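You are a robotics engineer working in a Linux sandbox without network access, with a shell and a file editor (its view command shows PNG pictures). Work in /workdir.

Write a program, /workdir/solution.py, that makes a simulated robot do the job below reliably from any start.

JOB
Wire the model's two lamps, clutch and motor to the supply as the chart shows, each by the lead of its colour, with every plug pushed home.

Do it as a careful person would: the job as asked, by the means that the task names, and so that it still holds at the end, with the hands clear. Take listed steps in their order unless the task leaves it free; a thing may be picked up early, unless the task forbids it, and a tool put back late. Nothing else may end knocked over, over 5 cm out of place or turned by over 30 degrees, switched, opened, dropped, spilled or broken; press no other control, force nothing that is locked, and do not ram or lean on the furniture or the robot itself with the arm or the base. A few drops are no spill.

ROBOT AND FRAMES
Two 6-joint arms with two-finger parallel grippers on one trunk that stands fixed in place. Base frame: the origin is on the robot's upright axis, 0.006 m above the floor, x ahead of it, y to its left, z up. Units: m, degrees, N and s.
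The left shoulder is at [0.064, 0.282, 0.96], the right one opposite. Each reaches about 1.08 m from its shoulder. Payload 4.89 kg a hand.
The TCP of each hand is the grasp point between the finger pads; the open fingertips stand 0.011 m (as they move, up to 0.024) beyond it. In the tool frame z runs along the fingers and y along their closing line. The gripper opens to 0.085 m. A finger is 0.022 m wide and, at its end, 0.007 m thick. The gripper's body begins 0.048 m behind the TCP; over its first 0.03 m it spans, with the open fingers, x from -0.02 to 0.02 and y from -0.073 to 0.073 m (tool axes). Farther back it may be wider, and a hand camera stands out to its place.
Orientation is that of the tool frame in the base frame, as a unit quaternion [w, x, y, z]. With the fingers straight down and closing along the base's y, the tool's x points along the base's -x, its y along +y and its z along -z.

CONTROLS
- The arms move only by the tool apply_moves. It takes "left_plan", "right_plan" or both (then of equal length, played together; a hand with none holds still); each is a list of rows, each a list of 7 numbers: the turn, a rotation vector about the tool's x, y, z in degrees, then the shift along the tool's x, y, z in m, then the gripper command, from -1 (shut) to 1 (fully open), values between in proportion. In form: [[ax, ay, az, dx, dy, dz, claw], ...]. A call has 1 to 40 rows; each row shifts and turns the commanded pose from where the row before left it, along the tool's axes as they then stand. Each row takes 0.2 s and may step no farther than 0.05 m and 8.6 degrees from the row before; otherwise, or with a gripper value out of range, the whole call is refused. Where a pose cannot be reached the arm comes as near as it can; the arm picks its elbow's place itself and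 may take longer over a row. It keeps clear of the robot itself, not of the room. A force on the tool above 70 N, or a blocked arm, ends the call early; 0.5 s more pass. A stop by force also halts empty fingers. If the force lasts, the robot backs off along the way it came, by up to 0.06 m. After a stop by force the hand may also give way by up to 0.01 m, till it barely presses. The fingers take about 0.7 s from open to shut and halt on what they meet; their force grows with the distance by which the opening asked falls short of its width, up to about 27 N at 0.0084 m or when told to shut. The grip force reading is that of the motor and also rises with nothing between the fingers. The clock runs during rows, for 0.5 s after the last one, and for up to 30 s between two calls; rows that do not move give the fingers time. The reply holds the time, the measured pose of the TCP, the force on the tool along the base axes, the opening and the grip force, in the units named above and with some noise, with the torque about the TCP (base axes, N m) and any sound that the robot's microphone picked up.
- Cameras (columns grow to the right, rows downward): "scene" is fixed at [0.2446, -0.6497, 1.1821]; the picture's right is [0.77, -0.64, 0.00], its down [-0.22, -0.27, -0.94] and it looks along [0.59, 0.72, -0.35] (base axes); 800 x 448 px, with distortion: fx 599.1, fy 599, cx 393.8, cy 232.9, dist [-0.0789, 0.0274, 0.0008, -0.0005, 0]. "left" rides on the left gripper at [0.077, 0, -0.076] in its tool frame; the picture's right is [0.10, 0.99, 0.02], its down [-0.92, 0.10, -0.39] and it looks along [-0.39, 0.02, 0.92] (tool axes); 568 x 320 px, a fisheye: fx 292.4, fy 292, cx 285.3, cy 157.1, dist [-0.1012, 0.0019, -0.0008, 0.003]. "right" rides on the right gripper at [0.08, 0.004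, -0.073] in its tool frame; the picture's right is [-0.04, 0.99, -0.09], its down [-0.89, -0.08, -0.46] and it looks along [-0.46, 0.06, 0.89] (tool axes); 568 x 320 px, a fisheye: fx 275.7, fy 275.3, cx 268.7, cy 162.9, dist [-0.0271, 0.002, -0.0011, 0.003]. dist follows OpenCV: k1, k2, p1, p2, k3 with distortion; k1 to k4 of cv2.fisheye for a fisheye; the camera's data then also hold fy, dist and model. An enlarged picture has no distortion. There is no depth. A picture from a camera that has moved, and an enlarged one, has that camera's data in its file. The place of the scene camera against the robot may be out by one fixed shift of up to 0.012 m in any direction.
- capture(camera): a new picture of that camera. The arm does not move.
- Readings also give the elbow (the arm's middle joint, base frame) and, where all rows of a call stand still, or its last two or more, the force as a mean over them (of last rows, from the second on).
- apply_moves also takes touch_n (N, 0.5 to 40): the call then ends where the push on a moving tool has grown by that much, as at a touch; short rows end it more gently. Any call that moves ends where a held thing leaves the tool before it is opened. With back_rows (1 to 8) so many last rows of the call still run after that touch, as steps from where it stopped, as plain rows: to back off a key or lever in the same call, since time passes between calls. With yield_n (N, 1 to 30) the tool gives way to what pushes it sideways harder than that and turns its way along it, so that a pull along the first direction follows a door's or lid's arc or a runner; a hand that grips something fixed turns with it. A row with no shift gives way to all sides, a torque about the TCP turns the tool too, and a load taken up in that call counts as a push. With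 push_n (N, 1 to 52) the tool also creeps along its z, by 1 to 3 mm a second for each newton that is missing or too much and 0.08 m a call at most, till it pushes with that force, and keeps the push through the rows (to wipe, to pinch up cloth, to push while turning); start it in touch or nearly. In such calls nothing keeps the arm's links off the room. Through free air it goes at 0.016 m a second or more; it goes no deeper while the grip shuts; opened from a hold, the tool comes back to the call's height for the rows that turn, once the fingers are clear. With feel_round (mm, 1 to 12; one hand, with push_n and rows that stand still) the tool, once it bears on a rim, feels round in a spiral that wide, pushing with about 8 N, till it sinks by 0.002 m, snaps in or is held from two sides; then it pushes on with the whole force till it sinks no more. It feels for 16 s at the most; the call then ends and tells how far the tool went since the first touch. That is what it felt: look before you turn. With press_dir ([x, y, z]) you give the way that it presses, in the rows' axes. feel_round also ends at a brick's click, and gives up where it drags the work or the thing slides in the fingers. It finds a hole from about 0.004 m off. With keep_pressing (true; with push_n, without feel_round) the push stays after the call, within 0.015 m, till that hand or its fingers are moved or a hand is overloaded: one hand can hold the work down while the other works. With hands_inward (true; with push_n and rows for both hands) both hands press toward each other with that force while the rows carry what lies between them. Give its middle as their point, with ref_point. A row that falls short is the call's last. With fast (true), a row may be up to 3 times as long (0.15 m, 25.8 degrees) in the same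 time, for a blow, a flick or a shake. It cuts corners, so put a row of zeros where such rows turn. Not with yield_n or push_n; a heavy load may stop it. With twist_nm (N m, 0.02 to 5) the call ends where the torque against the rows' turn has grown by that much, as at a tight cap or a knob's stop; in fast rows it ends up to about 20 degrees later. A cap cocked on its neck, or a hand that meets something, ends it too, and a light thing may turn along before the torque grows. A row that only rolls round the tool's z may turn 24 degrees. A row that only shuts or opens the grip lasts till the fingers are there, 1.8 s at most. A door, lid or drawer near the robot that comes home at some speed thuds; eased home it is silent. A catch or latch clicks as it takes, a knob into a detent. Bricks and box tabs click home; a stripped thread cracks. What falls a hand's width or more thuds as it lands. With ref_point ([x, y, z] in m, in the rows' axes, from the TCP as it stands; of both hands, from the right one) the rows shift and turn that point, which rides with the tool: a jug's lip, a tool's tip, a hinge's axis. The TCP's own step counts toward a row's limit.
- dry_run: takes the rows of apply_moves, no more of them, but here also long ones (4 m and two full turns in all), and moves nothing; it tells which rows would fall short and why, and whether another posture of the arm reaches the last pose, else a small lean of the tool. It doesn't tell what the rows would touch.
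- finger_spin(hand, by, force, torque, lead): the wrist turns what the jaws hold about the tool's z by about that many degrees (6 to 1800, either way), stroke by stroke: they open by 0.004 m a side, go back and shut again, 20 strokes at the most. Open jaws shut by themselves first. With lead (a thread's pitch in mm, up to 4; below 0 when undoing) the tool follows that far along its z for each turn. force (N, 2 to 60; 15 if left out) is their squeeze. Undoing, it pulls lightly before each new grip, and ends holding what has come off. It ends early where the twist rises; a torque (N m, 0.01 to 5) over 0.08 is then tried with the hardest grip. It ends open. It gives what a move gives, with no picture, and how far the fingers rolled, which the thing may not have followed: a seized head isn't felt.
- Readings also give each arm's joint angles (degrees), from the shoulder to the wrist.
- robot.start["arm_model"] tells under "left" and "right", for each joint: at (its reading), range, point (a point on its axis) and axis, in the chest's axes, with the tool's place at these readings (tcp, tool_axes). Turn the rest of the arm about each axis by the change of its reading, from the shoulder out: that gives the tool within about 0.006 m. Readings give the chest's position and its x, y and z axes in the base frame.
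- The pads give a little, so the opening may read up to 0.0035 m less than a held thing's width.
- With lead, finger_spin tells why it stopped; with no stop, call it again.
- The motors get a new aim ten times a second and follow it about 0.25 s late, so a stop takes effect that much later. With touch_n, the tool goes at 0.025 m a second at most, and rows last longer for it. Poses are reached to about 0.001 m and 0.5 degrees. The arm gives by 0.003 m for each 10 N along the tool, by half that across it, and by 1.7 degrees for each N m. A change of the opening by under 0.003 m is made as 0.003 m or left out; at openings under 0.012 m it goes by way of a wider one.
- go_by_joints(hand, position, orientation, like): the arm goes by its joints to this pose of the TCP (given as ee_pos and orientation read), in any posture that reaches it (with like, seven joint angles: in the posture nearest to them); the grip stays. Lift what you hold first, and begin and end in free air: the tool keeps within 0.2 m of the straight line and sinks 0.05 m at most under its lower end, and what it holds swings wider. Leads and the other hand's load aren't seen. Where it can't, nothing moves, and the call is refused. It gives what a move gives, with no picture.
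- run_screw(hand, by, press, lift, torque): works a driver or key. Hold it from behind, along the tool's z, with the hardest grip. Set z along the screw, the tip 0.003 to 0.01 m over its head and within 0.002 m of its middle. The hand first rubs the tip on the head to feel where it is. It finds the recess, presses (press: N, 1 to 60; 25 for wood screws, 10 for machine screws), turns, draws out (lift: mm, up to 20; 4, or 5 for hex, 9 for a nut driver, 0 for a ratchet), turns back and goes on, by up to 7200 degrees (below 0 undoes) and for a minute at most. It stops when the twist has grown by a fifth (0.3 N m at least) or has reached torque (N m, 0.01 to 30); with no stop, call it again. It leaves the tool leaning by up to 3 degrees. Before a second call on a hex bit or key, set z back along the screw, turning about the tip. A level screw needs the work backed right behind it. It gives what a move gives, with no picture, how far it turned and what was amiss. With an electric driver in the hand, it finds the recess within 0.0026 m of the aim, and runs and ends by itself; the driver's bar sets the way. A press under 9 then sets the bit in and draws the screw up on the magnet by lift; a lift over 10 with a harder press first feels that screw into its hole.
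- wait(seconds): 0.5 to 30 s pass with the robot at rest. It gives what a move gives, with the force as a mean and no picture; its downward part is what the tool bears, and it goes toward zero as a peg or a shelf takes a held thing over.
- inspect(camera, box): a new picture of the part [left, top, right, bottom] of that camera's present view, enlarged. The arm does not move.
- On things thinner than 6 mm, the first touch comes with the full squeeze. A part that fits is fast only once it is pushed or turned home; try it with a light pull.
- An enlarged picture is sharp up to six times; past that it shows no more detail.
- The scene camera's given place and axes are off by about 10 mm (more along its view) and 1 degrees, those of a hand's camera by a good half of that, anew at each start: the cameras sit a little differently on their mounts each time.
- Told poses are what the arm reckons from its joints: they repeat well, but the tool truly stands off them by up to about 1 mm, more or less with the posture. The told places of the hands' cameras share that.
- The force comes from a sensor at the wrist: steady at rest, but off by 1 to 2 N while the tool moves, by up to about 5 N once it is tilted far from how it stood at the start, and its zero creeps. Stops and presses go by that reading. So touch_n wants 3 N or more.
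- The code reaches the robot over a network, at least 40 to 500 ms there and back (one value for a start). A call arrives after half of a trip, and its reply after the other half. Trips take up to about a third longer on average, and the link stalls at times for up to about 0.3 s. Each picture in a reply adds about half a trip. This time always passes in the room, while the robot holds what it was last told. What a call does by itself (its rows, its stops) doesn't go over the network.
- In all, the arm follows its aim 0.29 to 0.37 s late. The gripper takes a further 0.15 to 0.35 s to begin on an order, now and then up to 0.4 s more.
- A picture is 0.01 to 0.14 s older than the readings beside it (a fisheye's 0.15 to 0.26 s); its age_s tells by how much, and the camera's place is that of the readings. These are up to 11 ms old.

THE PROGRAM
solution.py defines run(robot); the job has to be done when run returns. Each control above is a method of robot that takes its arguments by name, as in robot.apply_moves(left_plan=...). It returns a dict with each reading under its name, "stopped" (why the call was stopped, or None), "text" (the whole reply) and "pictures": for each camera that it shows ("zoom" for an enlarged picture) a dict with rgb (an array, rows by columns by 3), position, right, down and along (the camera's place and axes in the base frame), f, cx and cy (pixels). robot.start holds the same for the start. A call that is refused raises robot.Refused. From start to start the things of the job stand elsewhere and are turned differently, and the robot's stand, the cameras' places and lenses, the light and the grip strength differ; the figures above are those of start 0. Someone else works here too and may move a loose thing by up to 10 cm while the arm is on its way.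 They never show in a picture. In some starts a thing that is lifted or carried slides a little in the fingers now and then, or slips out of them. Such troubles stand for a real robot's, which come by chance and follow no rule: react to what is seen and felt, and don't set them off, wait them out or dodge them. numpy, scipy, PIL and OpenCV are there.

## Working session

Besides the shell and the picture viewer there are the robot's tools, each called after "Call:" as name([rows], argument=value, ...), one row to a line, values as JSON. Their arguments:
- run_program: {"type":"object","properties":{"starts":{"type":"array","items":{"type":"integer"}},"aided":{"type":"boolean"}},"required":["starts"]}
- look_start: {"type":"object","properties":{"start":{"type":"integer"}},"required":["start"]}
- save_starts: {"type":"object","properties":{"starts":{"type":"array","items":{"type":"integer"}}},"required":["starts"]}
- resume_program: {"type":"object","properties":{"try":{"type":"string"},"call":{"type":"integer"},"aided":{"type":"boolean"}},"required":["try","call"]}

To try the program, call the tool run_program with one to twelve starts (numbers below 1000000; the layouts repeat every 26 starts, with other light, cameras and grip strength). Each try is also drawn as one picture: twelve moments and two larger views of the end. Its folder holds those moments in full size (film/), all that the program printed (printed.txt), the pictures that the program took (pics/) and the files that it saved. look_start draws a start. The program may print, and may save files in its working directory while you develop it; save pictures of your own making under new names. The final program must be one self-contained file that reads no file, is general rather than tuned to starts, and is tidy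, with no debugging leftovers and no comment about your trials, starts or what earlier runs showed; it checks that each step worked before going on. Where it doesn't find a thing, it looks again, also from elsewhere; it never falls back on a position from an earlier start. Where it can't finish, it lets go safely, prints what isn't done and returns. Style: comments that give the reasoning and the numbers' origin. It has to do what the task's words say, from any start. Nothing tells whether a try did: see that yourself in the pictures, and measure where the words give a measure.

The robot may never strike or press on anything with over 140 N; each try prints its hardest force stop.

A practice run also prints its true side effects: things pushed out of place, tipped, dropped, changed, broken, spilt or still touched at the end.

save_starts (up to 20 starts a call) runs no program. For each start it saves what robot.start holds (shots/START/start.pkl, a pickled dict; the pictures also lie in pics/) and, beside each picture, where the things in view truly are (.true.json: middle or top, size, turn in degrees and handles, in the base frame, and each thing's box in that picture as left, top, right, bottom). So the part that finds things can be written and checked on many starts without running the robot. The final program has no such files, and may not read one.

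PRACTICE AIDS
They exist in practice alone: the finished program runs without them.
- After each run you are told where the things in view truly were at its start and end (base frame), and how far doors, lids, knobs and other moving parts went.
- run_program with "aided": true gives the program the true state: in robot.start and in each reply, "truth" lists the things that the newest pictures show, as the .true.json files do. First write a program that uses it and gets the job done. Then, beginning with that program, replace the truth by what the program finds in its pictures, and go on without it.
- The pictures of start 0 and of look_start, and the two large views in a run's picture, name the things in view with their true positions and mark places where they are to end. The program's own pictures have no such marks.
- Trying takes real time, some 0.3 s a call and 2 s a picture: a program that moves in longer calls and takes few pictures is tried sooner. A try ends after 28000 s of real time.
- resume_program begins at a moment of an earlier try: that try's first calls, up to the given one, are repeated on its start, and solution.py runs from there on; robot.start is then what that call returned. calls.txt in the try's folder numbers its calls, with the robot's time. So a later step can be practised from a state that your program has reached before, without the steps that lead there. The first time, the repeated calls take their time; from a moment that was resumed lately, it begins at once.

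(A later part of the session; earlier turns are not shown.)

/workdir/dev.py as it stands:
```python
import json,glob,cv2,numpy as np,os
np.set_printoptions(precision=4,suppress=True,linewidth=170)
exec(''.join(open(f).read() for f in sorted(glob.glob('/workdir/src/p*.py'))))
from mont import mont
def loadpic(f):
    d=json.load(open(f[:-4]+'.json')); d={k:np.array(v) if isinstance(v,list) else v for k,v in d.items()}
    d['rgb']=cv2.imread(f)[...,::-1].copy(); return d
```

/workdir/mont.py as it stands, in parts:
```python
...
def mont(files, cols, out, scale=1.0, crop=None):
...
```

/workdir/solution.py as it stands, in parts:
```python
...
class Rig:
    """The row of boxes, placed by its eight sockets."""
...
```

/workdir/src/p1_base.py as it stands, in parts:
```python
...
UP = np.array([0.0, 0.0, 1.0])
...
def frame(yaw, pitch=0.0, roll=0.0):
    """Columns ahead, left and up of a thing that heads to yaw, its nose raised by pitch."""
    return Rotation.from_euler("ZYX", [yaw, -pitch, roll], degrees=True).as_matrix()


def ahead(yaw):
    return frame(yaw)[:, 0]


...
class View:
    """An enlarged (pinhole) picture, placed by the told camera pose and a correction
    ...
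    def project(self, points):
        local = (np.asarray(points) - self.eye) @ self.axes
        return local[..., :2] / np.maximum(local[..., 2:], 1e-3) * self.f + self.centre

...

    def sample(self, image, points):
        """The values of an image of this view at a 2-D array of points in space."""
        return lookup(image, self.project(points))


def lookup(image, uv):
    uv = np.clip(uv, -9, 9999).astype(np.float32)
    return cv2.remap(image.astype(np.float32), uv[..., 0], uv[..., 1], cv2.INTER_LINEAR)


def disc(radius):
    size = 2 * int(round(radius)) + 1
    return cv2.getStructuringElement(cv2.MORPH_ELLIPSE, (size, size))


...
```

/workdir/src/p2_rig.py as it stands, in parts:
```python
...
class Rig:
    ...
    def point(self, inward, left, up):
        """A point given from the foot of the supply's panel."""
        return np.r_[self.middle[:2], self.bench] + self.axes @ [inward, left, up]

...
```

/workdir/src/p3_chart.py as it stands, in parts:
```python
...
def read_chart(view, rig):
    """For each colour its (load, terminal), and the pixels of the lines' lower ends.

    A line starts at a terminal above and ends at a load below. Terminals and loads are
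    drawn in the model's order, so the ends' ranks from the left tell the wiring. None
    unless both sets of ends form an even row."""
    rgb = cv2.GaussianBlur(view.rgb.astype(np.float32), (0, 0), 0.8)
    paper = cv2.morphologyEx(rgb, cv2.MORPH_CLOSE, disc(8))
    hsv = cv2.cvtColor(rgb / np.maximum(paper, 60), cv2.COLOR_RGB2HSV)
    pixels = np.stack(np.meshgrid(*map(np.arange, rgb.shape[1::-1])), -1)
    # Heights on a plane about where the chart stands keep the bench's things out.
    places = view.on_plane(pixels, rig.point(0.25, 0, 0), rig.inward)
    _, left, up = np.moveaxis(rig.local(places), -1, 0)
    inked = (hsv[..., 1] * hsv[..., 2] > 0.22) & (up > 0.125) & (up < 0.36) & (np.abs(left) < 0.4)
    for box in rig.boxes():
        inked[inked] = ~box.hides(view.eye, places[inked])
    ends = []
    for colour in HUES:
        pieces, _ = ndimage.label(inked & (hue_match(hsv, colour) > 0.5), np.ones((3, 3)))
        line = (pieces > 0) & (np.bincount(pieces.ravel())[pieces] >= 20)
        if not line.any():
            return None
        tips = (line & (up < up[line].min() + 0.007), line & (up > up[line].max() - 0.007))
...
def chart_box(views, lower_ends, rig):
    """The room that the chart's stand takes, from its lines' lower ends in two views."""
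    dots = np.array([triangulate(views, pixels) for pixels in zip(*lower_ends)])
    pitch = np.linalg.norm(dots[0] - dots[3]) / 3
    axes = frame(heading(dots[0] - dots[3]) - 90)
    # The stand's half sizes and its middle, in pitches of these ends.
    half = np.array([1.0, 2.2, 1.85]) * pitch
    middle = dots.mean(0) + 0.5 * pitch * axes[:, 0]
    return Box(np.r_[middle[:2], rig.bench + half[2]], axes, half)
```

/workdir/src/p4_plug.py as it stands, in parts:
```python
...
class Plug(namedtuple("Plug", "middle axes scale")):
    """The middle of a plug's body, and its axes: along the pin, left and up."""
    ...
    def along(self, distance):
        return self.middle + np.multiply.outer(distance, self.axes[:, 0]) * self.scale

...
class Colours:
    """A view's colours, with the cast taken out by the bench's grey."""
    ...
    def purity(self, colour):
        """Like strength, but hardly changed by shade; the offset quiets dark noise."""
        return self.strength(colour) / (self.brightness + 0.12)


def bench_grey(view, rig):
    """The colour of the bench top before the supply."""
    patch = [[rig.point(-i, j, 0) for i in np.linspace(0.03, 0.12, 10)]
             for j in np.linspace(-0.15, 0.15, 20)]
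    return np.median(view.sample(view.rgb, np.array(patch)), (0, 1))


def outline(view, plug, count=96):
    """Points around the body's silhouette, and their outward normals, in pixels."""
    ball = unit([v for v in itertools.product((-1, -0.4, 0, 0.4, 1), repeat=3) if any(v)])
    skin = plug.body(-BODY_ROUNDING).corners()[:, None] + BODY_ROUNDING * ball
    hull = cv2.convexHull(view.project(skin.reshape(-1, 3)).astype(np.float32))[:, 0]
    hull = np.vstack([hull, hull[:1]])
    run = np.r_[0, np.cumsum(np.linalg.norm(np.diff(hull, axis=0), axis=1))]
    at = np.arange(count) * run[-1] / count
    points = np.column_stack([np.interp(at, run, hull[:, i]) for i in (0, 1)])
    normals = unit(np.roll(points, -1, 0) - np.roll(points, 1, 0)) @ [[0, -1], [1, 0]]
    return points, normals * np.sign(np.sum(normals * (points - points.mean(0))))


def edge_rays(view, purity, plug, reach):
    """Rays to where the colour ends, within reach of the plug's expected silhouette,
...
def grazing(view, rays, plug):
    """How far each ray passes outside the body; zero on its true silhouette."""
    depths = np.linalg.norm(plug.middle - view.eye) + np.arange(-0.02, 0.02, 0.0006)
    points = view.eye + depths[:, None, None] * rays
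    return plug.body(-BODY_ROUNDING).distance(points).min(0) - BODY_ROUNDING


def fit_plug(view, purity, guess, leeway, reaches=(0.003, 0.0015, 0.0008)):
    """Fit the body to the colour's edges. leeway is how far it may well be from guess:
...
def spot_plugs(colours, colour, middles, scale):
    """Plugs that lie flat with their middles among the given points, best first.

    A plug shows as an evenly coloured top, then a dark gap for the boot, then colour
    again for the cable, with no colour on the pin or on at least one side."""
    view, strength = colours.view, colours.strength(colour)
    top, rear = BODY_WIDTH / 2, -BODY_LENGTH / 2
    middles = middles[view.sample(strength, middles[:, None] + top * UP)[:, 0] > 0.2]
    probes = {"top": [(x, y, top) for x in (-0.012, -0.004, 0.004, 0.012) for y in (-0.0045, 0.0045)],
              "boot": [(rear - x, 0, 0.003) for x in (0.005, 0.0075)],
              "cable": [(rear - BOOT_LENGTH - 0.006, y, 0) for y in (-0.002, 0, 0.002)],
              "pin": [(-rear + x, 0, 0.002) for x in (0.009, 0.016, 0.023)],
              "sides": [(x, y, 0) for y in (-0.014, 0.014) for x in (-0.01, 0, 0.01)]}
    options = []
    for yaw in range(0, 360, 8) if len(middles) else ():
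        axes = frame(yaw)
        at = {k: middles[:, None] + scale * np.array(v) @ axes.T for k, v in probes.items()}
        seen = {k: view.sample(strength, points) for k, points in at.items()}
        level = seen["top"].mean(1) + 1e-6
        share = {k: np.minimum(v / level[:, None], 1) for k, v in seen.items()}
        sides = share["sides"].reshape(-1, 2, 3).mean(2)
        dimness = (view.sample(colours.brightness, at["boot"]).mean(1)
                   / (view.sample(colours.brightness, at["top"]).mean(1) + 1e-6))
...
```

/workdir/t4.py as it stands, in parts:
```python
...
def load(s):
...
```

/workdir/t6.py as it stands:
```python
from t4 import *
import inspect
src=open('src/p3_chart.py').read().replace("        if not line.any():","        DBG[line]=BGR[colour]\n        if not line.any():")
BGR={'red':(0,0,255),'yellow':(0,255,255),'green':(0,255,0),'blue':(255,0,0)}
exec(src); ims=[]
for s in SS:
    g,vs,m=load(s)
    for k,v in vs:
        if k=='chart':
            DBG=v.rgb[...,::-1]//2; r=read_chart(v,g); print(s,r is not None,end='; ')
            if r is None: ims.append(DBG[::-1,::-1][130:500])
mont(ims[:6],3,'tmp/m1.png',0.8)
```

View /workdir/tmp/m1.png

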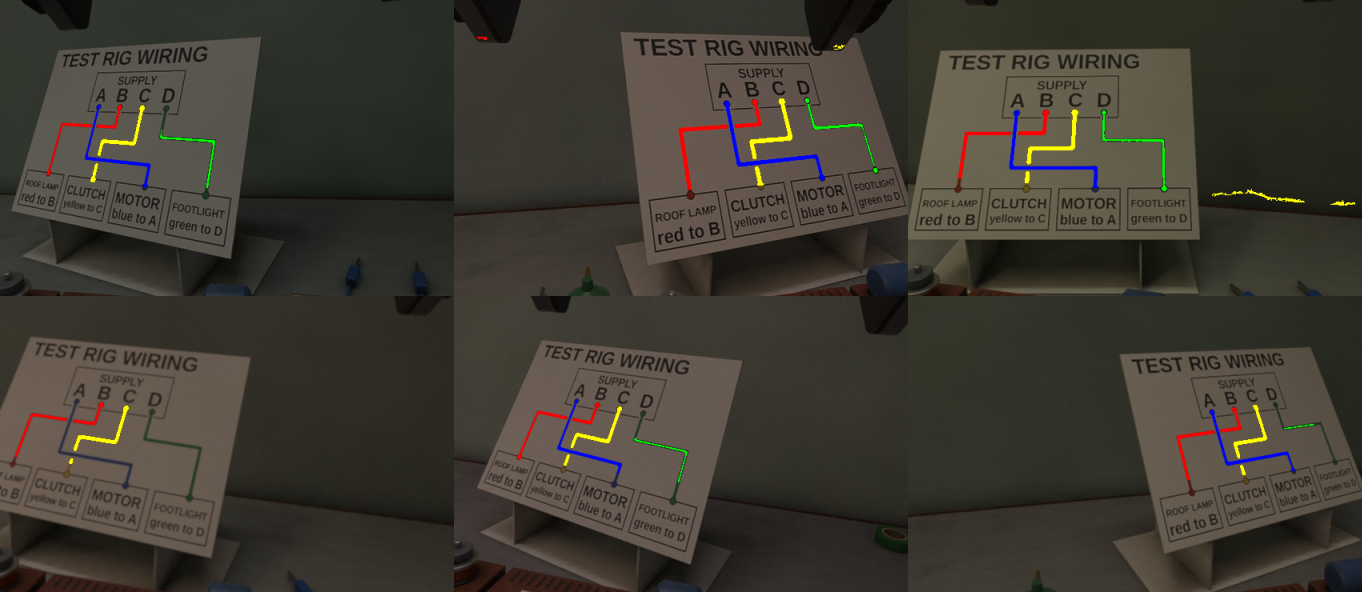

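```bash
cd /workdir; python3 - <<'E'
s=open('src/p3_chart.py').read()
s=s.replace("rgb / np.maximum(paper, 60)","rgb / (paper + 1)")
s=s.replace('''    inked = (hsv[..., 1] * hsv[..., 2] > 0.22) & (up > 0.125) & (up < 0.36) & (np.abs(left) < 0.4)
''','''    sheet = (up > 0.1) & (up < 0.38) & (np.abs(left) < 0.4)
    sheet &= paper.min(2) > 0.65 * np.percentile(paper.min(2)[sheet], 90)
    inked = ndimage.binary_erosion(sheet, iterations=6) & (hsv[..., 1] * hsv[..., 2] > 0.11)
''')
open('src/p3_chart.py','w').write(s)
E
python3 t6.py 2>&1 | head -1;  python3 t5.py
```

```text
0 True; 0 True; 1 True; 1 True; 2 True; 2 True; 3 True; 3 True; 5 True; 5 True; 7 True; 7 True; 14 True; 14 True; 20 True; 20 True; 22 True; 22 True; Traceback (most recent call last):
0 True [1.1058 0.1167 0.9271] -16 [0.2088 0.4595 0.3864] (1.118, 0.122, -16, 0.429)Traceback (most recent call last):
  File "/workdir/t5.py", line 20, in <module>
    for sc,p in spot_plugs(C,col,M[ok][:30000],g.scale):
                ~~~~~~~~~~^^^^^^^^^^^^^^^^^^^^^^^^^^^^^
  File "<string>", line 587, in spot_plugs
  File "<string>", line 118, in sample
  File "<string>", line 123, in lookup
cv2.error: OpenCV(4.12.0) /io/opencv/modules/imgproc/src/imgwarp.cpp:1703: error: (-215:Assertion failed) !_map1.empty() in function 'remap'
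```

```bash
cd /workdir; python3 - <<'E'
s=open('src/p1_base.py').read()
a=s.index('    def sample(self'); b=s.index('def disc(')
s=s[:a]+'''    def sample(self, image, points):
        """The values of a one-channel image of this view at points in space."""
        return lookup(image, self.project(points))


def lookup(image, uv):
    return ndimage.map_coordinates(image, [uv[..., 1], uv[..., 0]], np.float32, order=1)


'''+s[b:]
open('src/p1_base.py','w').write(s)
s=open('src/p4_plug.py').read()
a=s.index('    patch = [[rig.point(-i'); b=s.index('def outline(')
s=s[:a]+'''    patch = [rig.point(-i, j, 0) for i in np.linspace(0.03, 0.12, 10)
             for j in np.linspace(-0.15, 0.15, 20)]
    return np.array([np.median(view.sample(view.rgb[..., c], patch)) for c in range(3)])


'''+s[b:]
s=s.replace("view.sample(strength, middles[:, None] + top * UP)[:, 0] > 0.2","view.sample(strength, middles + top * UP) > 0.2").replace(" if len(middles) else ()","")
open('src/p4_plug.py','w').write(s)
E
python3 t5.py
```

```text
0 True [1.1058 0.1167 0.9271] -16 [0.2088 0.4595 0.3864] (1.118, 0.122, -16, 0.429)
   over  !!r 0.56/0.71 645.7,-59 g 1.03/1.00 0.7,0 g 0.99/1.00 1.2,-0 !!g 0.23/0.42 71.0,-171 !!g 0.19/0.46 70.4,-168 b 0.88/1.00 2.1,2 b 0.82/1.00 1.0,3 1.1s
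   side  !!r 0.13/0.00 679.0,45 g 1.19/1.00 1.1,0 g 1.19/1.00 1.4,-1 !!g 0.27/0.00 68.0,-171 !!g 0.25/0.32 71.3,-176 b 1.15/1.00 2.1,1 b 0.96/1.00 1.6,2 !!b 0.21/0.42 71.9,-167 !!b 0.14/0.00 19.4,-21 !!b 0.12/0.00 76.8,169 1.1s
   over  r 0.99/1.00 0.9,-0 r 0.89/1.00 1.3,1 !!r 0.41/0.76 393.5,116 !!r 0.32/0.48 133.3,8 !!r 0.30/0.34 210.1,12 !!r 0.25/0.63 258.4,-151 !!r 0.24/0.79 256.3,113 !!r 0.24/0.47 155.6,-107 !!r 0.22/0.31 143.9,-119 !!r 0.22/0.17 252.7,-91 !!r 0.21/0.29 181.7,-115 !!r 0.21/0.49 253.9,-112 !!r 0.16/0.38 291.9,-140 !!r 0.13/0.40 169.7,177 !!r 0.13/0.36 257.6,103 !!r 0.12/0.55 259.5,-170 !!r 0.10/0.71 250.7,39 y 1.10/1.00 1.0,0 y 1.06/1.00 0.3,-0 !!y 0.20/0.44 70.2,175 !!b 0.69/0.23 1054.0,6 !!b 0.57/0.15 1046.6,-35 !!b 0.42/0.00 1044.2,-125 !!b 0.42/0.00 1048.6,-125 !!b 0.35/0.24 1061.2,-148 !!b 0.34/0.16 1048.5,-66 !!b 0.27/0.00 1040.1,-21 !!b 0.24/0.00 1167.1,-21 !!b 0.23/0.00 1052.2,-53 !!b 0.15/0.18 1052.1,162 !!b 0.14/0.00 1058.1,-53 2.8s
   side  r 1.22/1.00 0.9,1 r 0.94/0.65 0.7,-1 !!r 0.23/0.00 63.4,-170 y 1.29/1.00 0.5,0 y 1.24/1.00 0.4,-0 !!y 0.40/0.00 178.8,-161 !!y 0.26/0.40 55.4,163 !!y 0.24/0.00 72.2,-177 !!y 0.15/0.00 150.6,-161 0.9s
1 True [ 1.0399 -0.1148  0.9338] 2 [0.2163 0.4758 0.4001] (1.051, -0.106, 1, 0.444)
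   over  !!r 0.50/0.39 1087.9,71 !!r 0.47/0.00 687.7,-64 !!r 0.47/0.67 654.3,-69 !!r 0.32/0.00 618.6,16 !!r 0.23/0.00 695.4,-24 !!r 0.20/0.00 737.8,-24 !!r 0.18/0.40 1051.9,-163 !!r 0.16/0.00 753.6,56 !!r 0.16/0.00 862.5,24 !!r 0.14/0.00 638.5,16 !!r 0.13/0.00 753.1,-24 !!r 0.12/0.00 725.6,-32 !!r 0.11/0.00 790.1,24 !!y 0.15/0.00 323.1,99 g 1.07/1.00 1.0,1 g 0.97/1.00 1.8,-0 !!g 0.13/0.41 72.6,179 b 0.87/1.00 0.9,0 b 0.82/1.00 1.0,0 1.7s
   side  b 1.21/1.00 1.2,1 b 1.18/1.00 1.6,-1 !!b 0.30/0.44 69.6,-175 !!b 0.30/0.40 71.7,177 !!b 0.29/0.00 171.4,-52 0.6s
   over  r 0.98/1.00 0.9,1 r 0.94/1.00 0.6,1 !!r 0.71/0.19 355.9,2 !!r 0.55/0.60 441.6,104 !!r 0.46/0.41 306.1,27 !!r 0.39/0.00 473.7,0 !!r 0.38/0.23 381.3,-21 !!r 0.35/0.00 411.9,43 !!r 0.33/0.57 245.0,-36 !!r 0.32/0.00 442.6,16 !!r 0.24/0.00 392.9,-13 !!r 0.24/0.00 339.6,-93 !!r 0.23/0.00 391.8,-13 !!r 0.22/0.00 394.8,56 !!r 0.21/0.22 440.3,54 !!r 0.21/0.00 394.5,-13 !!r 0.21/0.00 390.4,-13 !!r 0.21/0.00 403.6,-13 !!r 0.20/0.00 402.5,67 !!r 0.19/0.00 393.7,-24 !!r 0.18/0.00 424.9,56 !!r 0.15/0.20 360.3,-126 !!r 0.15/0.00 406.9,56 !!r 0.15/0.00 434.4,56 !!r 0.14/0.37 216.7,-133 !!r 0.14/0.00 390.3,67 !!r 0.14/0.56 260.9,38 !!r 0.13/0.00 399.3,56 !!r 0.12/0.33 384.1,-71 !!r 0.11/0.24 159.2,-16 y 1.01/1.00 3.1,-1 2.3s
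   side  r 1.17/1.00 1.0,1 !!r 0.40/0.00 47.1,-165 !!r 0.39/0.00 17.2,-5 !!r 0.33/0.00 128.9,75 !!r 0.13/0.39 71.7,-179 y 1.25/1.00 2.9,-1 y 1.17/1.00 1.3,0 !!y 0.15/0.37 67.4,162 !!y 0.13/0.00 24.1,35 !!y 0.12/0.39 128.5,100 1.0s
2 True [1.0699 0.234  0.9216] 8 [0.19   0.4181 0.3516] (1.084, 0.241, 6, 0.394)
   over  !!r 0.55/0.75 650.1,-40 !!y 0.68/0.37 375.2,-119 !!y 0.61/0.34 830.7,-28 !!y 0.56/0.26 806.9,61 !!y 0.55/0.15 821.8,22 !!y 0.47/0.00 367.5,-12 !!y 0.37/0.00 338.5,-28 !!y 0.36/0.18 820.9,57 !!y 0.23/0.00 389.0,-28 !!y 0.20/0.00 401.6,-36 !!y 0.17/0.00 425.1,-28 !!y 0.16/0.00 412.4,-28 !!y 0.12/0.00 447.4,-28 !!y 0.12/0.00 826.1,44 g 0.99/1.00 2.7,-0 g 0.99/1.00 2.4,1 !!g 0.21/0.44 70.2,180 b 1.07/1.00 2.1,1 b 0.93/1.00 2.2,1 !!b 0.18/0.44 62.9,145 !!b 0.11/0.43 70.0,-180 2.1s
   over  r 0.88/1.00 3.1,1 r 0.75/1.00 2.4,1 !!r 0.28/0.43 274.9,73 !!r 0.18/0.28 109.7,-133 !!r 0.18/0.22 257.4,-13 !!r 0.16/0.38 43.6,31 y 1.10/1.00 2.0,-1 y 1.07/1.00 2.0,-1 !!y 0.81/0.48 389.8,-126 !!y 0.74/0.34 381.5,-125 !!y 0.67/0.00 169.2,-44 !!y 0.58/0.00 175.0,-65 !!y 0.54/0.00 165.2,-57 !!y 0.53/0.00 167.6,-57 !!y 0.52/0.55 157.4,-34 !!y 0.50/0.00 164.0,-57 !!y 0.48/0.26 171.5,-31 !!y 0.48/0.00 161.3,-33 !!y 0.48/0.00 401.7,159 !!y 0.46/0.55 156.3,-35 !!y 0.44/0.00 169.5,-33 !!y 0.43/0.00 173.6,-33 !!y 0.41/0.00 164.2,-33 !!y 0.40/0.18 387.7,-123 !!y 0.38/0.00 179.0,-33 !!y 0.35/0.00 219.2,-25 !!y 0.34/0.00 191.7,-33 !!y 0.33/0.19 188.2,-33 !!y 0.31/0.00 228.7,-33 !!y 0.31/0.00 392.4,-121 !!y 0.30/0.00 207.4,-41 !!y 0.27/0.00 201.2,-57 !!y 0.26/0.00 238.4,-33 !!y 0.24/0.00 293.6,-33 !!y 0.23/0.00 271.0,-33 !!y 0.22/0.00 261.6,-25 !!y 0.21/0.00 378.9,-81 !!y 0.19/0.00 280.8,-33 !!y 0.17/0.00 246.6,-33 !!y 0.15/0.00 402.1,-25 !!y 0.14/0.00 194.2,-108 !!y 0.11/0.40 67.8,174 !!b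 0.71/0.14 1004.4,-89 !!b 0.60/0.31 1022.1,-54 !!b 0.45/0.16 1016.4,-111 !!b 0.42/0.00 978.8,167 !!b 0.42/0.00 989.3,167 !!b 0.37/0.15 1019.3,-138 !!b 0.34/0.31 1011.7,131 !!b 0.30/0.18 1122.4,-85 !!b 0.28/0.00 1028.1,-137 !!b 0.26/0.18 1051.1,99 !!b 0.13/0.00 1036.7,-137 !!b 0.10/0.00 1005.8,111 4.0s
   side  r 1.17/1.00 2.3,0 !!r 0.38/0.00 8.3,33 !!r 0.23/0.41 67.7,-175 !!r 0.19/0.39 71.4,20 y 0.86/0.97 2.3,0 !!y 0.14/0.00 37.8,79 0.6s
3 True [1.0389 0.1336 0.9245] 16 [0.2013 0.4428 0.3723] (1.046, 0.144, 17, 0)
   over  !!r 0.51/0.75 595.6,-81 g 1.09/1.00 0.4,0 g 0.87/1.00 0.3,0 !!g 0.15/0.40 72.3,167 !!g 0.11/0.33 69.1,154 b 0.83/1.00 0.9,-1 b 0.77/1.00 1.0,-1 1.0s
   side  g 1.21/1.00 0.6,-0 !!g 0.42/0.00 125.1,-99 !!g 0.34/0.00 28.2,165 !!g 0.30/0.36 70.0,164 b 1.08/1.00 0.7,-1 b 1.04/1.00 0.7,1 !!b 0.24/0.00 70.1,178 !!b 0.17/0.40 76.4,-180 0.9s
   over  r 1.14/1.00 0.7,0 r 1.11/1.00 0.3,-1 !!r 0.47/0.00 299.0,-83 !!r 0.42/0.78 288.1,96 !!r 0.41/0.14 261.4,-78 !!r 0.35/0.00 306.1,1 !!r 0.35/0.54 299.7,-52 !!r 0.28/0.33 208.1,-19 !!r 0.25/0.17 289.2,42 !!r 0.21/0.18 217.2,-38 !!r 0.20/0.69 431.6,6 !!r 0.18/0.42 229.6,-180 !!r 0.15/0.41 73.9,179 !!r 0.14/0.51 180.8,-151 !!r 0.14/0.40 73.0,180 !!r 0.14/0.00 314.4,-147 !!r 0.12/0.62 345.3,68 !!r 0.12/0.53 332.3,98 !!r 0.12/0.00 286.5,-83 y 1.11/1.00 0.4,1 y 1.10/1.00 0.6,0 !!y 0.11/0.33 67.4,-150 !!y 0.11/0.21 162.0,-137 !!y 0.10/0.40 52.8,171 !!b 0.62/0.14 1003.5,-91 !!b 0.54/0.15 1012.0,-91 !!b 0.48/0.15 1017.4,-121 !!b 0.42/0.00 995.6,170 !!b 0.42/0.00 1000.0,170 !!b 0.42/0.00 1004.4,170 !!b 0.41/0.16 1018.5,-133 !!b 0.39/0.00 1018.5,114 !!b 0.36/0.30 1020.6,142 !!b 0.33/0.00 1044.0,-86 !!b 0.33/0.00 1023.2,-126 !!b 0.28/0.00 1027.8,-126 !!b 0.18/0.23 1029.9,115 2.7s
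   side  y 1.24/1.00 0.4,0 y 1.22/1.00 0.4,-0 !!y 0.23/0.42 55.6,167 !!y 0.12/0.41 13.0,1 0.6s
5 True [1.0507 0.0665 0.9085] -6 [0.1924 0.4234 0.356 ] (1.056, 0.072, -7, 0.395)
   over  !!r 0.51/0.38 696.8,-120 !!r 0.26/0.00 693.9,-61 !!r 0.16/0.00 934.4,-21 !!r 0.15/0.00 893.0,-37 !!r 0.12/0.00 904.3,-29 !!y 0.36/0.44 539.6,-75 g 0.77/1.00 1.3,2 g 0.67/1.00 0.8,2 0.8s
   side  g 1.10/1.00 0.5,1 g 1.06/1.00 0.9,0 !!g 0.25/0.48 69.6,-176 !!g 0.12/0.43 69.9,-179 b 1.06/1.00 0.3,1 b 0.62/1.00 0.3,1 1.0s
   over  r 0.99/1.00 2.3,-0 r 0.97/1.00 2.0,-1 !!r 0.58/0.18 416.6,33 !!r 0.56/0.00 433.0,-45 !!r 0.51/0.34 309.7,-121 !!r 0.29/0.00 418.1,-29 !!r 0.25/0.16 305.0,154 !!r 0.22/0.00 385.1,-13 !!r 0.21/0.00 370.4,-21 !!r 0.19/0.00 315.8,-21 !!r 0.19/0.00 313.4,-61 !!r 0.18/0.00 330.8,-37 !!r 0.18/0.00 393.1,-77 !!r 0.17/0.35 357.0,-30 !!r 0.17/0.19 234.0,-32 !!r 0.16/0.00 361.3,35 !!r 0.15/0.00 299.8,-29 !!r 0.12/0.43 69.2,179 y 1.02/1.00 2.3,0 y 0.80/1.00 2.7,2 !!y 0.41/0.53 355.5,-99 !!y 0.24/0.51 384.2,99 !!y 0.15/0.53 415.9,72 !!y 0.12/0.45 398.4,103 !!y 0.11/0.41 427.3,87 !!y 0.10/0.59 439.8,66 !!b 0.69/0.16 944.3,-66 !!b 0.60/0.30 957.6,-36 !!b 0.50/0.00 947.5,-95 !!b 0.49/0.22 1006.6,-117 !!b 0.43/0.00 1005.0,-79 !!b 0.42/0.15 954.1,-114 !!b 0.32/0.00 948.3,129 !!b 0.29/0.00 996.9,-87 !!b 0.26/0.00 960.5,-127 !!b 0.25/0.46 1017.9,-148 !!b 0.24/0.22 969.0,121 !!b 0.20/0.00 969.3,-127 !!b 0.15/0.00 992.2,-79 2.4s
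   side  r 1.25/1.00 1.4,1 r 1.20/1.00 1.0,-0 !!r 0.27/0.00 67.0,171 !!r 0.23/0.37 73.9,-179 y 1.26/1.00 1.8,1 y 1.24/1.00 0.8,0 !!y 0.41/0.00 186.0,-121 !!y 0.32/0.00 126.8,-121 !!y 0.22/0.28 65.6,173 !!y 0.20/0.41 70.1,-180 1.1s
7 True [1.0413 0.0791 0.9255] -14 [0.1933 0.4252 0.3575] (1.048, 0.084, -15, 0)
   over  !!y 0.56/0.00 956.2,164 !!y 0.54/0.20 965.0,174 !!y 0.51/0.00 946.9,76 !!y 0.47/0.23 513.1,48 !!y 0.47/0.00 975.9,68 !!y 0.45/0.17 960.3,156 !!y 0.44/0.00 930.2,76 !!y 0.42/0.60 541.6,28 !!y 0.35/0.17 958.1,158 !!y 0.34/0.00 960.3,156 !!y 0.33/0.00 886.5,84 !!y 0.30/0.00 862.0,76 !!y 0.29/0.00 959.6,148 !!y 0.29/0.00 962.1,76 !!y 0.26/0.00 845.2,76 !!y 0.25/0.00 965.0,52 !!y 0.23/0.00 833.0,76 !!y 0.23/0.00 917.0,44 !!y 0.22/0.00 784.4,76 !!y 0.21/0.00 796.7,76 !!y 0.20/0.00 769.5,84 !!y 0.18/0.00 823.5,68 !!y 0.18/0.00 751.8,76 !!y 0.15/0.00 809.7,68 !!y 0.13/0.26 547.9,-13 !!y 0.13/0.00 724.6,92 !!y 0.12/0.00 996.6,124 !!y 0.11/0.00 740.5,76 g 0.91/1.00 0.5,-0 g 0.84/1.00 0.5,-0 b 1.15/1.00 0.4,0 b 1.03/1.00 0.7,-1 !!b 0.42/0.00 183.7,-99 !!b 0.40/0.38 106.7,39 !!b 0.17/0.42 67.2,-156 !!b 0.12/0.41 67.9,176 !!b 0.11/0.46 9.9,-18 !!b 0.11/0.00 158.3,-99 2.6s
   side  g 1.18/1.00 0.7,0 g 1.01/1.00 1.0,-0 !!g 0.21/0.42 72.3,-178 0.6s
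   over  r 0.95/1.00 0.8,-0 r 0.84/1.00 0.7,-1 !!r 0.19/0.43 279.1,-72 !!r 0.19/0.39 303.1,-149 !!r 0.17/0.44 294.0,101 !!r 0.11/0.43 293.6,23 !!r 0.10/0.33 292.9,110 y 1.03/1.00 1.3,-0 y 0.88/1.00 0.6,-1 !!y 0.74/0.57 381.2,-50 !!y 0.66/0.37 253.8,167 !!y 0.56/0.17 392.4,-40 !!y 0.51/0.47 361.2,-57 !!y 0.48/0.47 347.4,37 !!y 0.43/0.00 396.1,-9 !!y 0.41/0.00 274.8,68 !!y 0.34/0.00 250.5,76 !!y 0.23/0.00 403.0,-9 !!y 0.21/0.00 390.6,-137 !!y 0.19/0.00 390.6,-60 !!y 0.12/0.00 253.3,76 !!y 0.11/0.00 157.1,-20 !!y 0.10/0.00 349.4,-49 !!b 0.69/0.28 962.3,34 !!b 0.57/0.16 955.4,-6 !!b 0.42/0.17 962.1,-27 !!b 0.42/0.00 921.9,-99 !!b 0.42/0.00 930.5,-99 !!b 0.38/0.00 1030.9,5 !!b 0.37/0.00 939.8,-99 !!b 0.34/0.00 942.5,-3 !!b 0.33/0.15 964.8,-44 !!b 0.31/0.00 973.9,-43 !!b 0.20/0.19 984.0,-166 !!b 0.18/0.00 1015.8,-19 !!b 0.16/0.00 981.9,-43 !!b 0.12/0.00 1010.2,-11 3.0s
   side  r 1.20/1.00 1.2,0 r 1.15/1.00 0.9,-0 !!r 0.37/0.00 83.1,55 !!r 0.33/0.00 124.6,-113 !!r 0.27/0.41 70.3,-178 !!r 0.14/0.00 71.0,175 y 1.27/1.00 0.9,-0 y 1.22/1.00 0.6,-0 !!y 0.37/0.00 118.7,87 !!y 0.26/0.41 71.5,179 !!y 0.18/0.00 113.9,124 !!y 0.14/0.44 68.4,-171 1.0s
14 True [ 1.0122 -0.3723  0.9089] 2 [0.192  0.4223 0.3551] None
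   over  !!r 0.48/0.75 699.7,-89 !!y 0.12/0.00 487.6,-77 g 1.18/1.00 1.7,1 g 1.07/1.00 1.4,0 !!g 0.35/0.49 67.6,151 b 1.08/0.97 2.2,3 b 0.96/1.00 1.8,0 !!b 0.18/0.43 67.5,-174 !!b 0.16/0.28 31.9,-18 1.3s
   side  b 1.14/1.00 1.2,0 !!b 0.54/0.60 6.4,3 !!b 0.21/0.26 30.5,-19 0.5s
   over  r 0.90/1.00 1.6,-2 r 0.82/1.00 1.2,-0 !!r 0.59/0.19 333.7,-57 !!r 0.56/0.74 459.2,88 !!r 0.48/0.40 273.2,-25 !!r 0.48/0.00 382.9,-13 !!r 0.44/0.17 357.4,-71 !!r 0.29/0.00 409.1,11 !!r 0.27/0.00 374.9,-61 !!r 0.26/0.58 391.4,-115 !!r 0.26/0.00 463.0,42 !!r 0.24/0.16 342.1,-73 !!r 0.19/0.00 376.4,19 !!r 0.19/0.48 229.1,66 !!r 0.19/0.22 294.0,-51 !!r 0.16/0.33 208.0,161 !!r 0.14/0.00 465.6,2 !!r 0.14/0.32 197.0,-70 !!r 0.13/0.41 206.3,179 !!r 0.12/0.43 200.6,-170 !!r 0.11/0.00 447.6,18 !!r 0.11/0.40 224.2,87 !!r 0.10/0.38 198.9,-78 y 1.07/1.00 1.1,1 y 0.98/1.00 1.2,-0 !!y 0.11/0.41 71.8,179 !!y 0.11/0.20 147.3,-115 !!y 0.10/0.40 189.0,-103 !!b 0.45/0.00 1048.5,-160 !!b 0.42/0.00 1012.2,-112 !!b 0.42/0.00 1022.1,-112 !!b 0.42/0.00 1032.7,-112 !!b 0.23/0.31 1072.8,65 !!b 0.12/0.28 1055.4,-140 2.6s
   side  r 1.13/1.00 1.0,-1 !!r 0.29/0.00 104.5,19 !!r 0.25/0.00 209.7,-126 !!r 0.14/0.41 69.1,-179 y 1.24/1.00 1.5,0 !!y 0.23/0.43 66.6,177 !!y 0.17/0.00 78.5,-101 !!b 0.10/0.00 525.8,-160 0.7s
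20 True [ 1.0993 -0.1331  0.9259] 1 [0.1983 0.4362 0.3668] None
   over  !!r 0.47/0.78 587.1,-80 !!r 0.27/0.89 695.9,-80 !!y 0.62/0.00 396.8,44 !!y 0.61/0.34 901.9,32 !!y 0.59/0.38 413.8,-60 !!y 0.59/0.30 868.9,120 !!y 0.52/0.35 904.0,29 !!y 0.51/0.17 895.0,108 !!y 0.34/0.17 894.7,115 !!y 0.33/0.00 437.7,28 !!y 0.32/0.00 475.6,28 !!y 0.30/0.00 498.1,28 !!y 0.30/0.00 422.8,28 !!y 0.28/0.24 987.1,37 !!y 0.25/0.00 509.3,36 !!y 0.24/0.00 449.7,28 !!y 0.22/0.00 403.5,132 !!y 0.22/0.00 524.1,28 !!y 0.21/0.17 894.8,115 !!y 0.20/0.00 548.3,28 !!y 0.17/0.00 588.1,28 !!y 0.17/0.00 867.0,76 !!y 0.17/0.00 462.9,36 !!y 0.16/0.00 536.2,28 !!y 0.14/0.00 565.6,28 !!y 0.13/0.00 470.8,-68 !!y 0.12/0.00 347.3,-116 g 1.09/1.00 0.9,-1 g 0.90/1.00 1.6,1 b 1.10/1.00 1.1,-0 b 1.00/1.00 0.9,0 !!b 0.21/0.43 64.0,-172 !!b 0.18/0.41 66.3,-178 !!b 0.12/0.30 163.8,-46 !!b 0.12/0.40 172.6,107 3.0s
   side  g 1.20/1.00 0.6,-0 !!g 0.27/0.00 67.8,170 b 1.20/0.98 0.7,-0 b 1.17/1.00 0.2,-1 !!b 0.25/0.21 57.9,163 !!b 0.21/0.33 65.5,-176 0.7s
   over  r 0.87/1.00 1.2,-1 r 0.72/1.00 0.9,-1 !!r 0.47/0.77 427.5,54 !!r 0.23/0.44 349.7,-42 !!r 0.14/0.27 419.5,171 !!r 0.14/0.26 378.2,59 y 1.17/0.98 1.2,1 y 0.96/1.00 1.1,1 !!y 0.79/0.49 359.0,-136 !!y 0.75/0.38 151.9,122 !!y 0.68/0.54 370.3,-40 !!y 0.61/0.31 343.4,-133 !!y 0.37/0.00 175.4,20 !!y 0.37/0.00 352.6,-46 !!y 0.37/0.00 160.7,28 !!y 0.34/0.00 365.6,-142 !!y 0.26/0.00 347.3,-78 !!y 0.25/0.00 367.6,-134 !!y 0.13/0.61 136.1,111 !!y 0.12/0.62 17.3,13 !!y 0.11/0.00 157.3,44 !!y 0.10/0.00 130.7,44 !!y 0.10/0.00 135.3,36 !!b 0.68/0.19 1053.5,9 !!b 0.55/0.00 1050.1,-32 !!b 0.44/0.18 1060.5,-25 !!b 0.42/0.19 1134.1,5 !!b 0.35/0.14 1063.1,-56 !!b 0.32/0.00 1169.1,40 !!b 0.26/0.00 1049.6,-168 !!b 0.26/0.00 1072.0,-56 !!b 0.24/0.18 1083.7,-173 !!b 0.21/0.00 1118.8,-24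 !!b 0.14/0.00 1080.8,-56 !!b 0.13/0.00 1110.1,-16 3.2s
   side  r 1.18/1.00 0.5,-1 r 1.05/1.00 0.4,-0 !!r 0.14/0.30 67.7,-157 !!r 0.12/0.00 177.6,138 y 0.94/0.80 0.8,0 !!y 0.42/0.32 12.6,-17 0.7s
22 True [ 1.0335 -0.0282  0.9363] -15 [0.2172 0.4778 0.4018] (1.047, -0.023, -15, 0.446)
   over  !!r 0.53/0.75 984.9,74 !!r 0.48/0.72 603.8,-104 g 0.81/1.00 0.7,-1 g 0.74/1.00 0.7,1 b 0.93/1.00 0.7,1 b 0.89/1.00 0.5,-0 1.0s
   side  g 1.12/1.00 1.0,1 g 1.12/1.00 1.1,-0 !!g 0.32/0.00 187.2,129 !!g 0.27/0.42 69.1,179 !!g 0.27/0.00 64.6,161 !!g 0.17/0.22 91.8,-14 b 1.21/1.00 0.9,2 b 1.17/1.00 0.8,1 !!b 0.21/0.00 69.2,173 !!b 0.18/0.42 72.2,-180 !!b 0.13/0.23 80.2,27 1.4s
   over  r 0.96/1.00 0.7,-1 r 0.92/1.00 0.9,-0 !!r 0.53/0.75 409.8,74 !!r 0.33/0.46 271.7,-25 !!r 0.30/0.16 325.2,-97 !!r 0.22/0.31 342.1,50 !!r 0.21/0.30 429.9,169 !!r 0.21/0.15 368.9,-91 !!r 0.17/0.38 327.7,-116 !!r 0.16/0.44 338.8,65 !!r 0.12/0.26 338.9,76 !!r 0.11/0.46 355.1,-53 y 1.02/0.95 1.0,-2 y 0.84/1.00 0.9,4 !!y 0.14/0.43 140.9,-22 !!b 0.60/0.00 1042.9,-115 !!b 0.56/0.00 1049.6,-91 !!b 0.50/0.00 1042.4,-99 !!b 0.46/0.00 1055.2,-83 !!b 0.42/0.16 1059.5,-104 !!b 0.42/0.53 1061.6,-130 !!b 0.26/0.00 1050.4,165 !!b 0.17/0.00 1057.9,133 2.3s
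   side  r 1.24/1.00 1.3,-0 r 1.16/1.00 1.2,-1 !!r 0.16/0.41 69.7,177 !!r 0.15/0.42 70.2,175 y 1.17/0.92 0.6,-2 y 1.16/0.83 0.7,0 !!b 0.15/0.00 605.2,141 1.0s
```

```bash
cd /workdir; sed -i 's/np.array(\[1.0, 2.2, 1.85\])/np.array([1.0, 2.15, 1.8])/; s/dots.mean(0) + 0.5 \* pitch/dots.mean(0) + 0.6 * pitch/' src/p3_chart.py
cat > t7.py <<'E'
from t4 import *
c,S,m=pickle.load(open('tmp/cal0.pkl','rb')); g=Rig(S); o=pickle.load(open('runs/009_start0/out.pkl','rb'))
grey=[bench_grey(View(p,c[1]),g) for cam,p,_,_ in o['sight'] if cam==1]; print(np.array(grey).round(), S[5]); grey=grey[0]
cases=[('004_start0/pics/014',[.893,-.35,.742],-69),('005_start0/pics/009',[.893,-.35,.742],-69),('005_start0/pics/012',[.893,-.35,.742],-69),('005_start0/pics/016',[.892,-.349,.783],-69),('005_start0/pics/024',[.812,.002,.762],0),('006_start0/pics/029',[.823,-.004,.762],0),('006_start0/pics/041',[.845,-.0055,.764],-2),('007_start0/pics/062',[.852,-.006,.763],-1)]
def run(show):
  tot=0;ims=[]
  for f,cen,yaw in cases:
    v=View(loadpic(f'runs/{f}_zoom.png'),c[1]); C=Colours(v,grey); P=C.purity('green')
    p=Plug(np.array(cen)-ahead(yaw)*0.015,frame(yaw),g.scale)
    q,sh=fit_plug(v,P,p,(0.003,0.003,0.003,1,10,1))
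    r,_=edge_rays(v,P,q,0.0008); e=grazing(v,r,q); tot+=np.mean(np.abs(e))
    if show:
        print(f,'%.2f'%sh,((q.along(PIN_LENGTH/2)-cen)*1e3).round(1),'pitch %.1f yaw %.1f'%(q.pitch,q.yaw),'res %.3f'%(np.mean(np.abs(e))*1e3),'tip-socket',((q.tip-S[5])@g.axes*1e3).round(1))
        im=cv2.cvtColor(np.clip(P*350,0,255).astype(np.uint8),cv2.COLOR_GRAY2BGR)
        for u in v.project(r): cv2.circle(im,tuple(u.round().astype(int)),1,(0,0,255),-1)
        u=v.project(q.middle).astype(int); ims.append(im[max(0,u[1]-170):u[1]+170,u[0]-110:u[0]+110])
  if show: mont(ims,8,'tmp/m1.png',0.8)
  return tot/len(cases)*1e3
run(1)
for BODY_LENGTH in (0.029,0.030,0.031,0.032):
  for BODY_ROUNDING in (0.0015,0.002,0.0025,0.003): print(BODY_LENGTH,BODY_ROUNDING,'%.4f'%run(0),end=' | ')
  print()
E
python3 t7.py
```

```text
[[139. 144. 130.]
 [  0.   0.   0.]
 [131. 134. 123.]
 [122. 125. 113.]
 [138. 142. 130.]
 [107. 111. 102.]] [ 0.8524 -0.0054  0.7632]
004_start0/pics/014 1.00 [ 0.9 -1.1 -4.6] pitch -1.1 yaw -68.5 res 0.133 tip-socket [  61.2 -372.7  -26.4]
005_start0/pics/009 1.00 [ 0.1 -1.6 -2.3] pitch -1.7 yaw -69.0 res 0.077 tip-socket [  60.1 -373.4  -24.4]
005_start0/pics/012 0.92 [ 0.1 -0.9 -2. ] pitch -2.6 yaw -69.5 res 0.169 tip-socket [  59.9 -372.7  -24.6]
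005_start0/pics/016 0.94 [ 1.  -2.1 -2.1] pitch -2.2 yaw -69.0 res 0.163 tip-socket [  60.  -372.9   16.5]
005_start0/pics/024 0.99 [ 2.5  0.5 -2.8] pitch -0.8 yaw -0.0 res 0.129 tip-socket [-7.5  7.8 -4.4]
006_start0/pics/029 0.94 [ 2.7  0.7 -2.3] pitch 0.3 yaw -0.3 res 0.159 tip-socket [ 3.8  2.1 -3.3]
006_start0/pics/041 0.94 [ 1.1  0.7 -2. ] pitch -3.1 yaw -0.6 res 0.152 tip-socket [24.2  0.8 -2.9]
007_start0/pics/062 0.91 [ 1.2  0.9 -1.6] pitch -1.6 yaw -0.9 res 0.136 tip-socket [31.4  0.5 -2.7]
0.029 0.0015 0.1397 | 0.029 0.002 0.1397 | 0.029 0.0025 0.1397 | 0.029 0.003 0.1397 | 
0.03 0.0015 0.1397 | 0.03 0.002 0.1397 | 0.03 0.0025 0.1397 | 0.03 0.003 0.1397 | 
0.031 0.0015 0.1397 | 0.031 0.002 0.1397 | 0.031 0.0025 0.1397 | 0.031 0.003 0.1397 | 
0.032 0.0015 0.1397 | 0.032 0.002 0.1397 | 0.032 0.0025 0.1397 | 0.032 0.003 0.1397 | 
```

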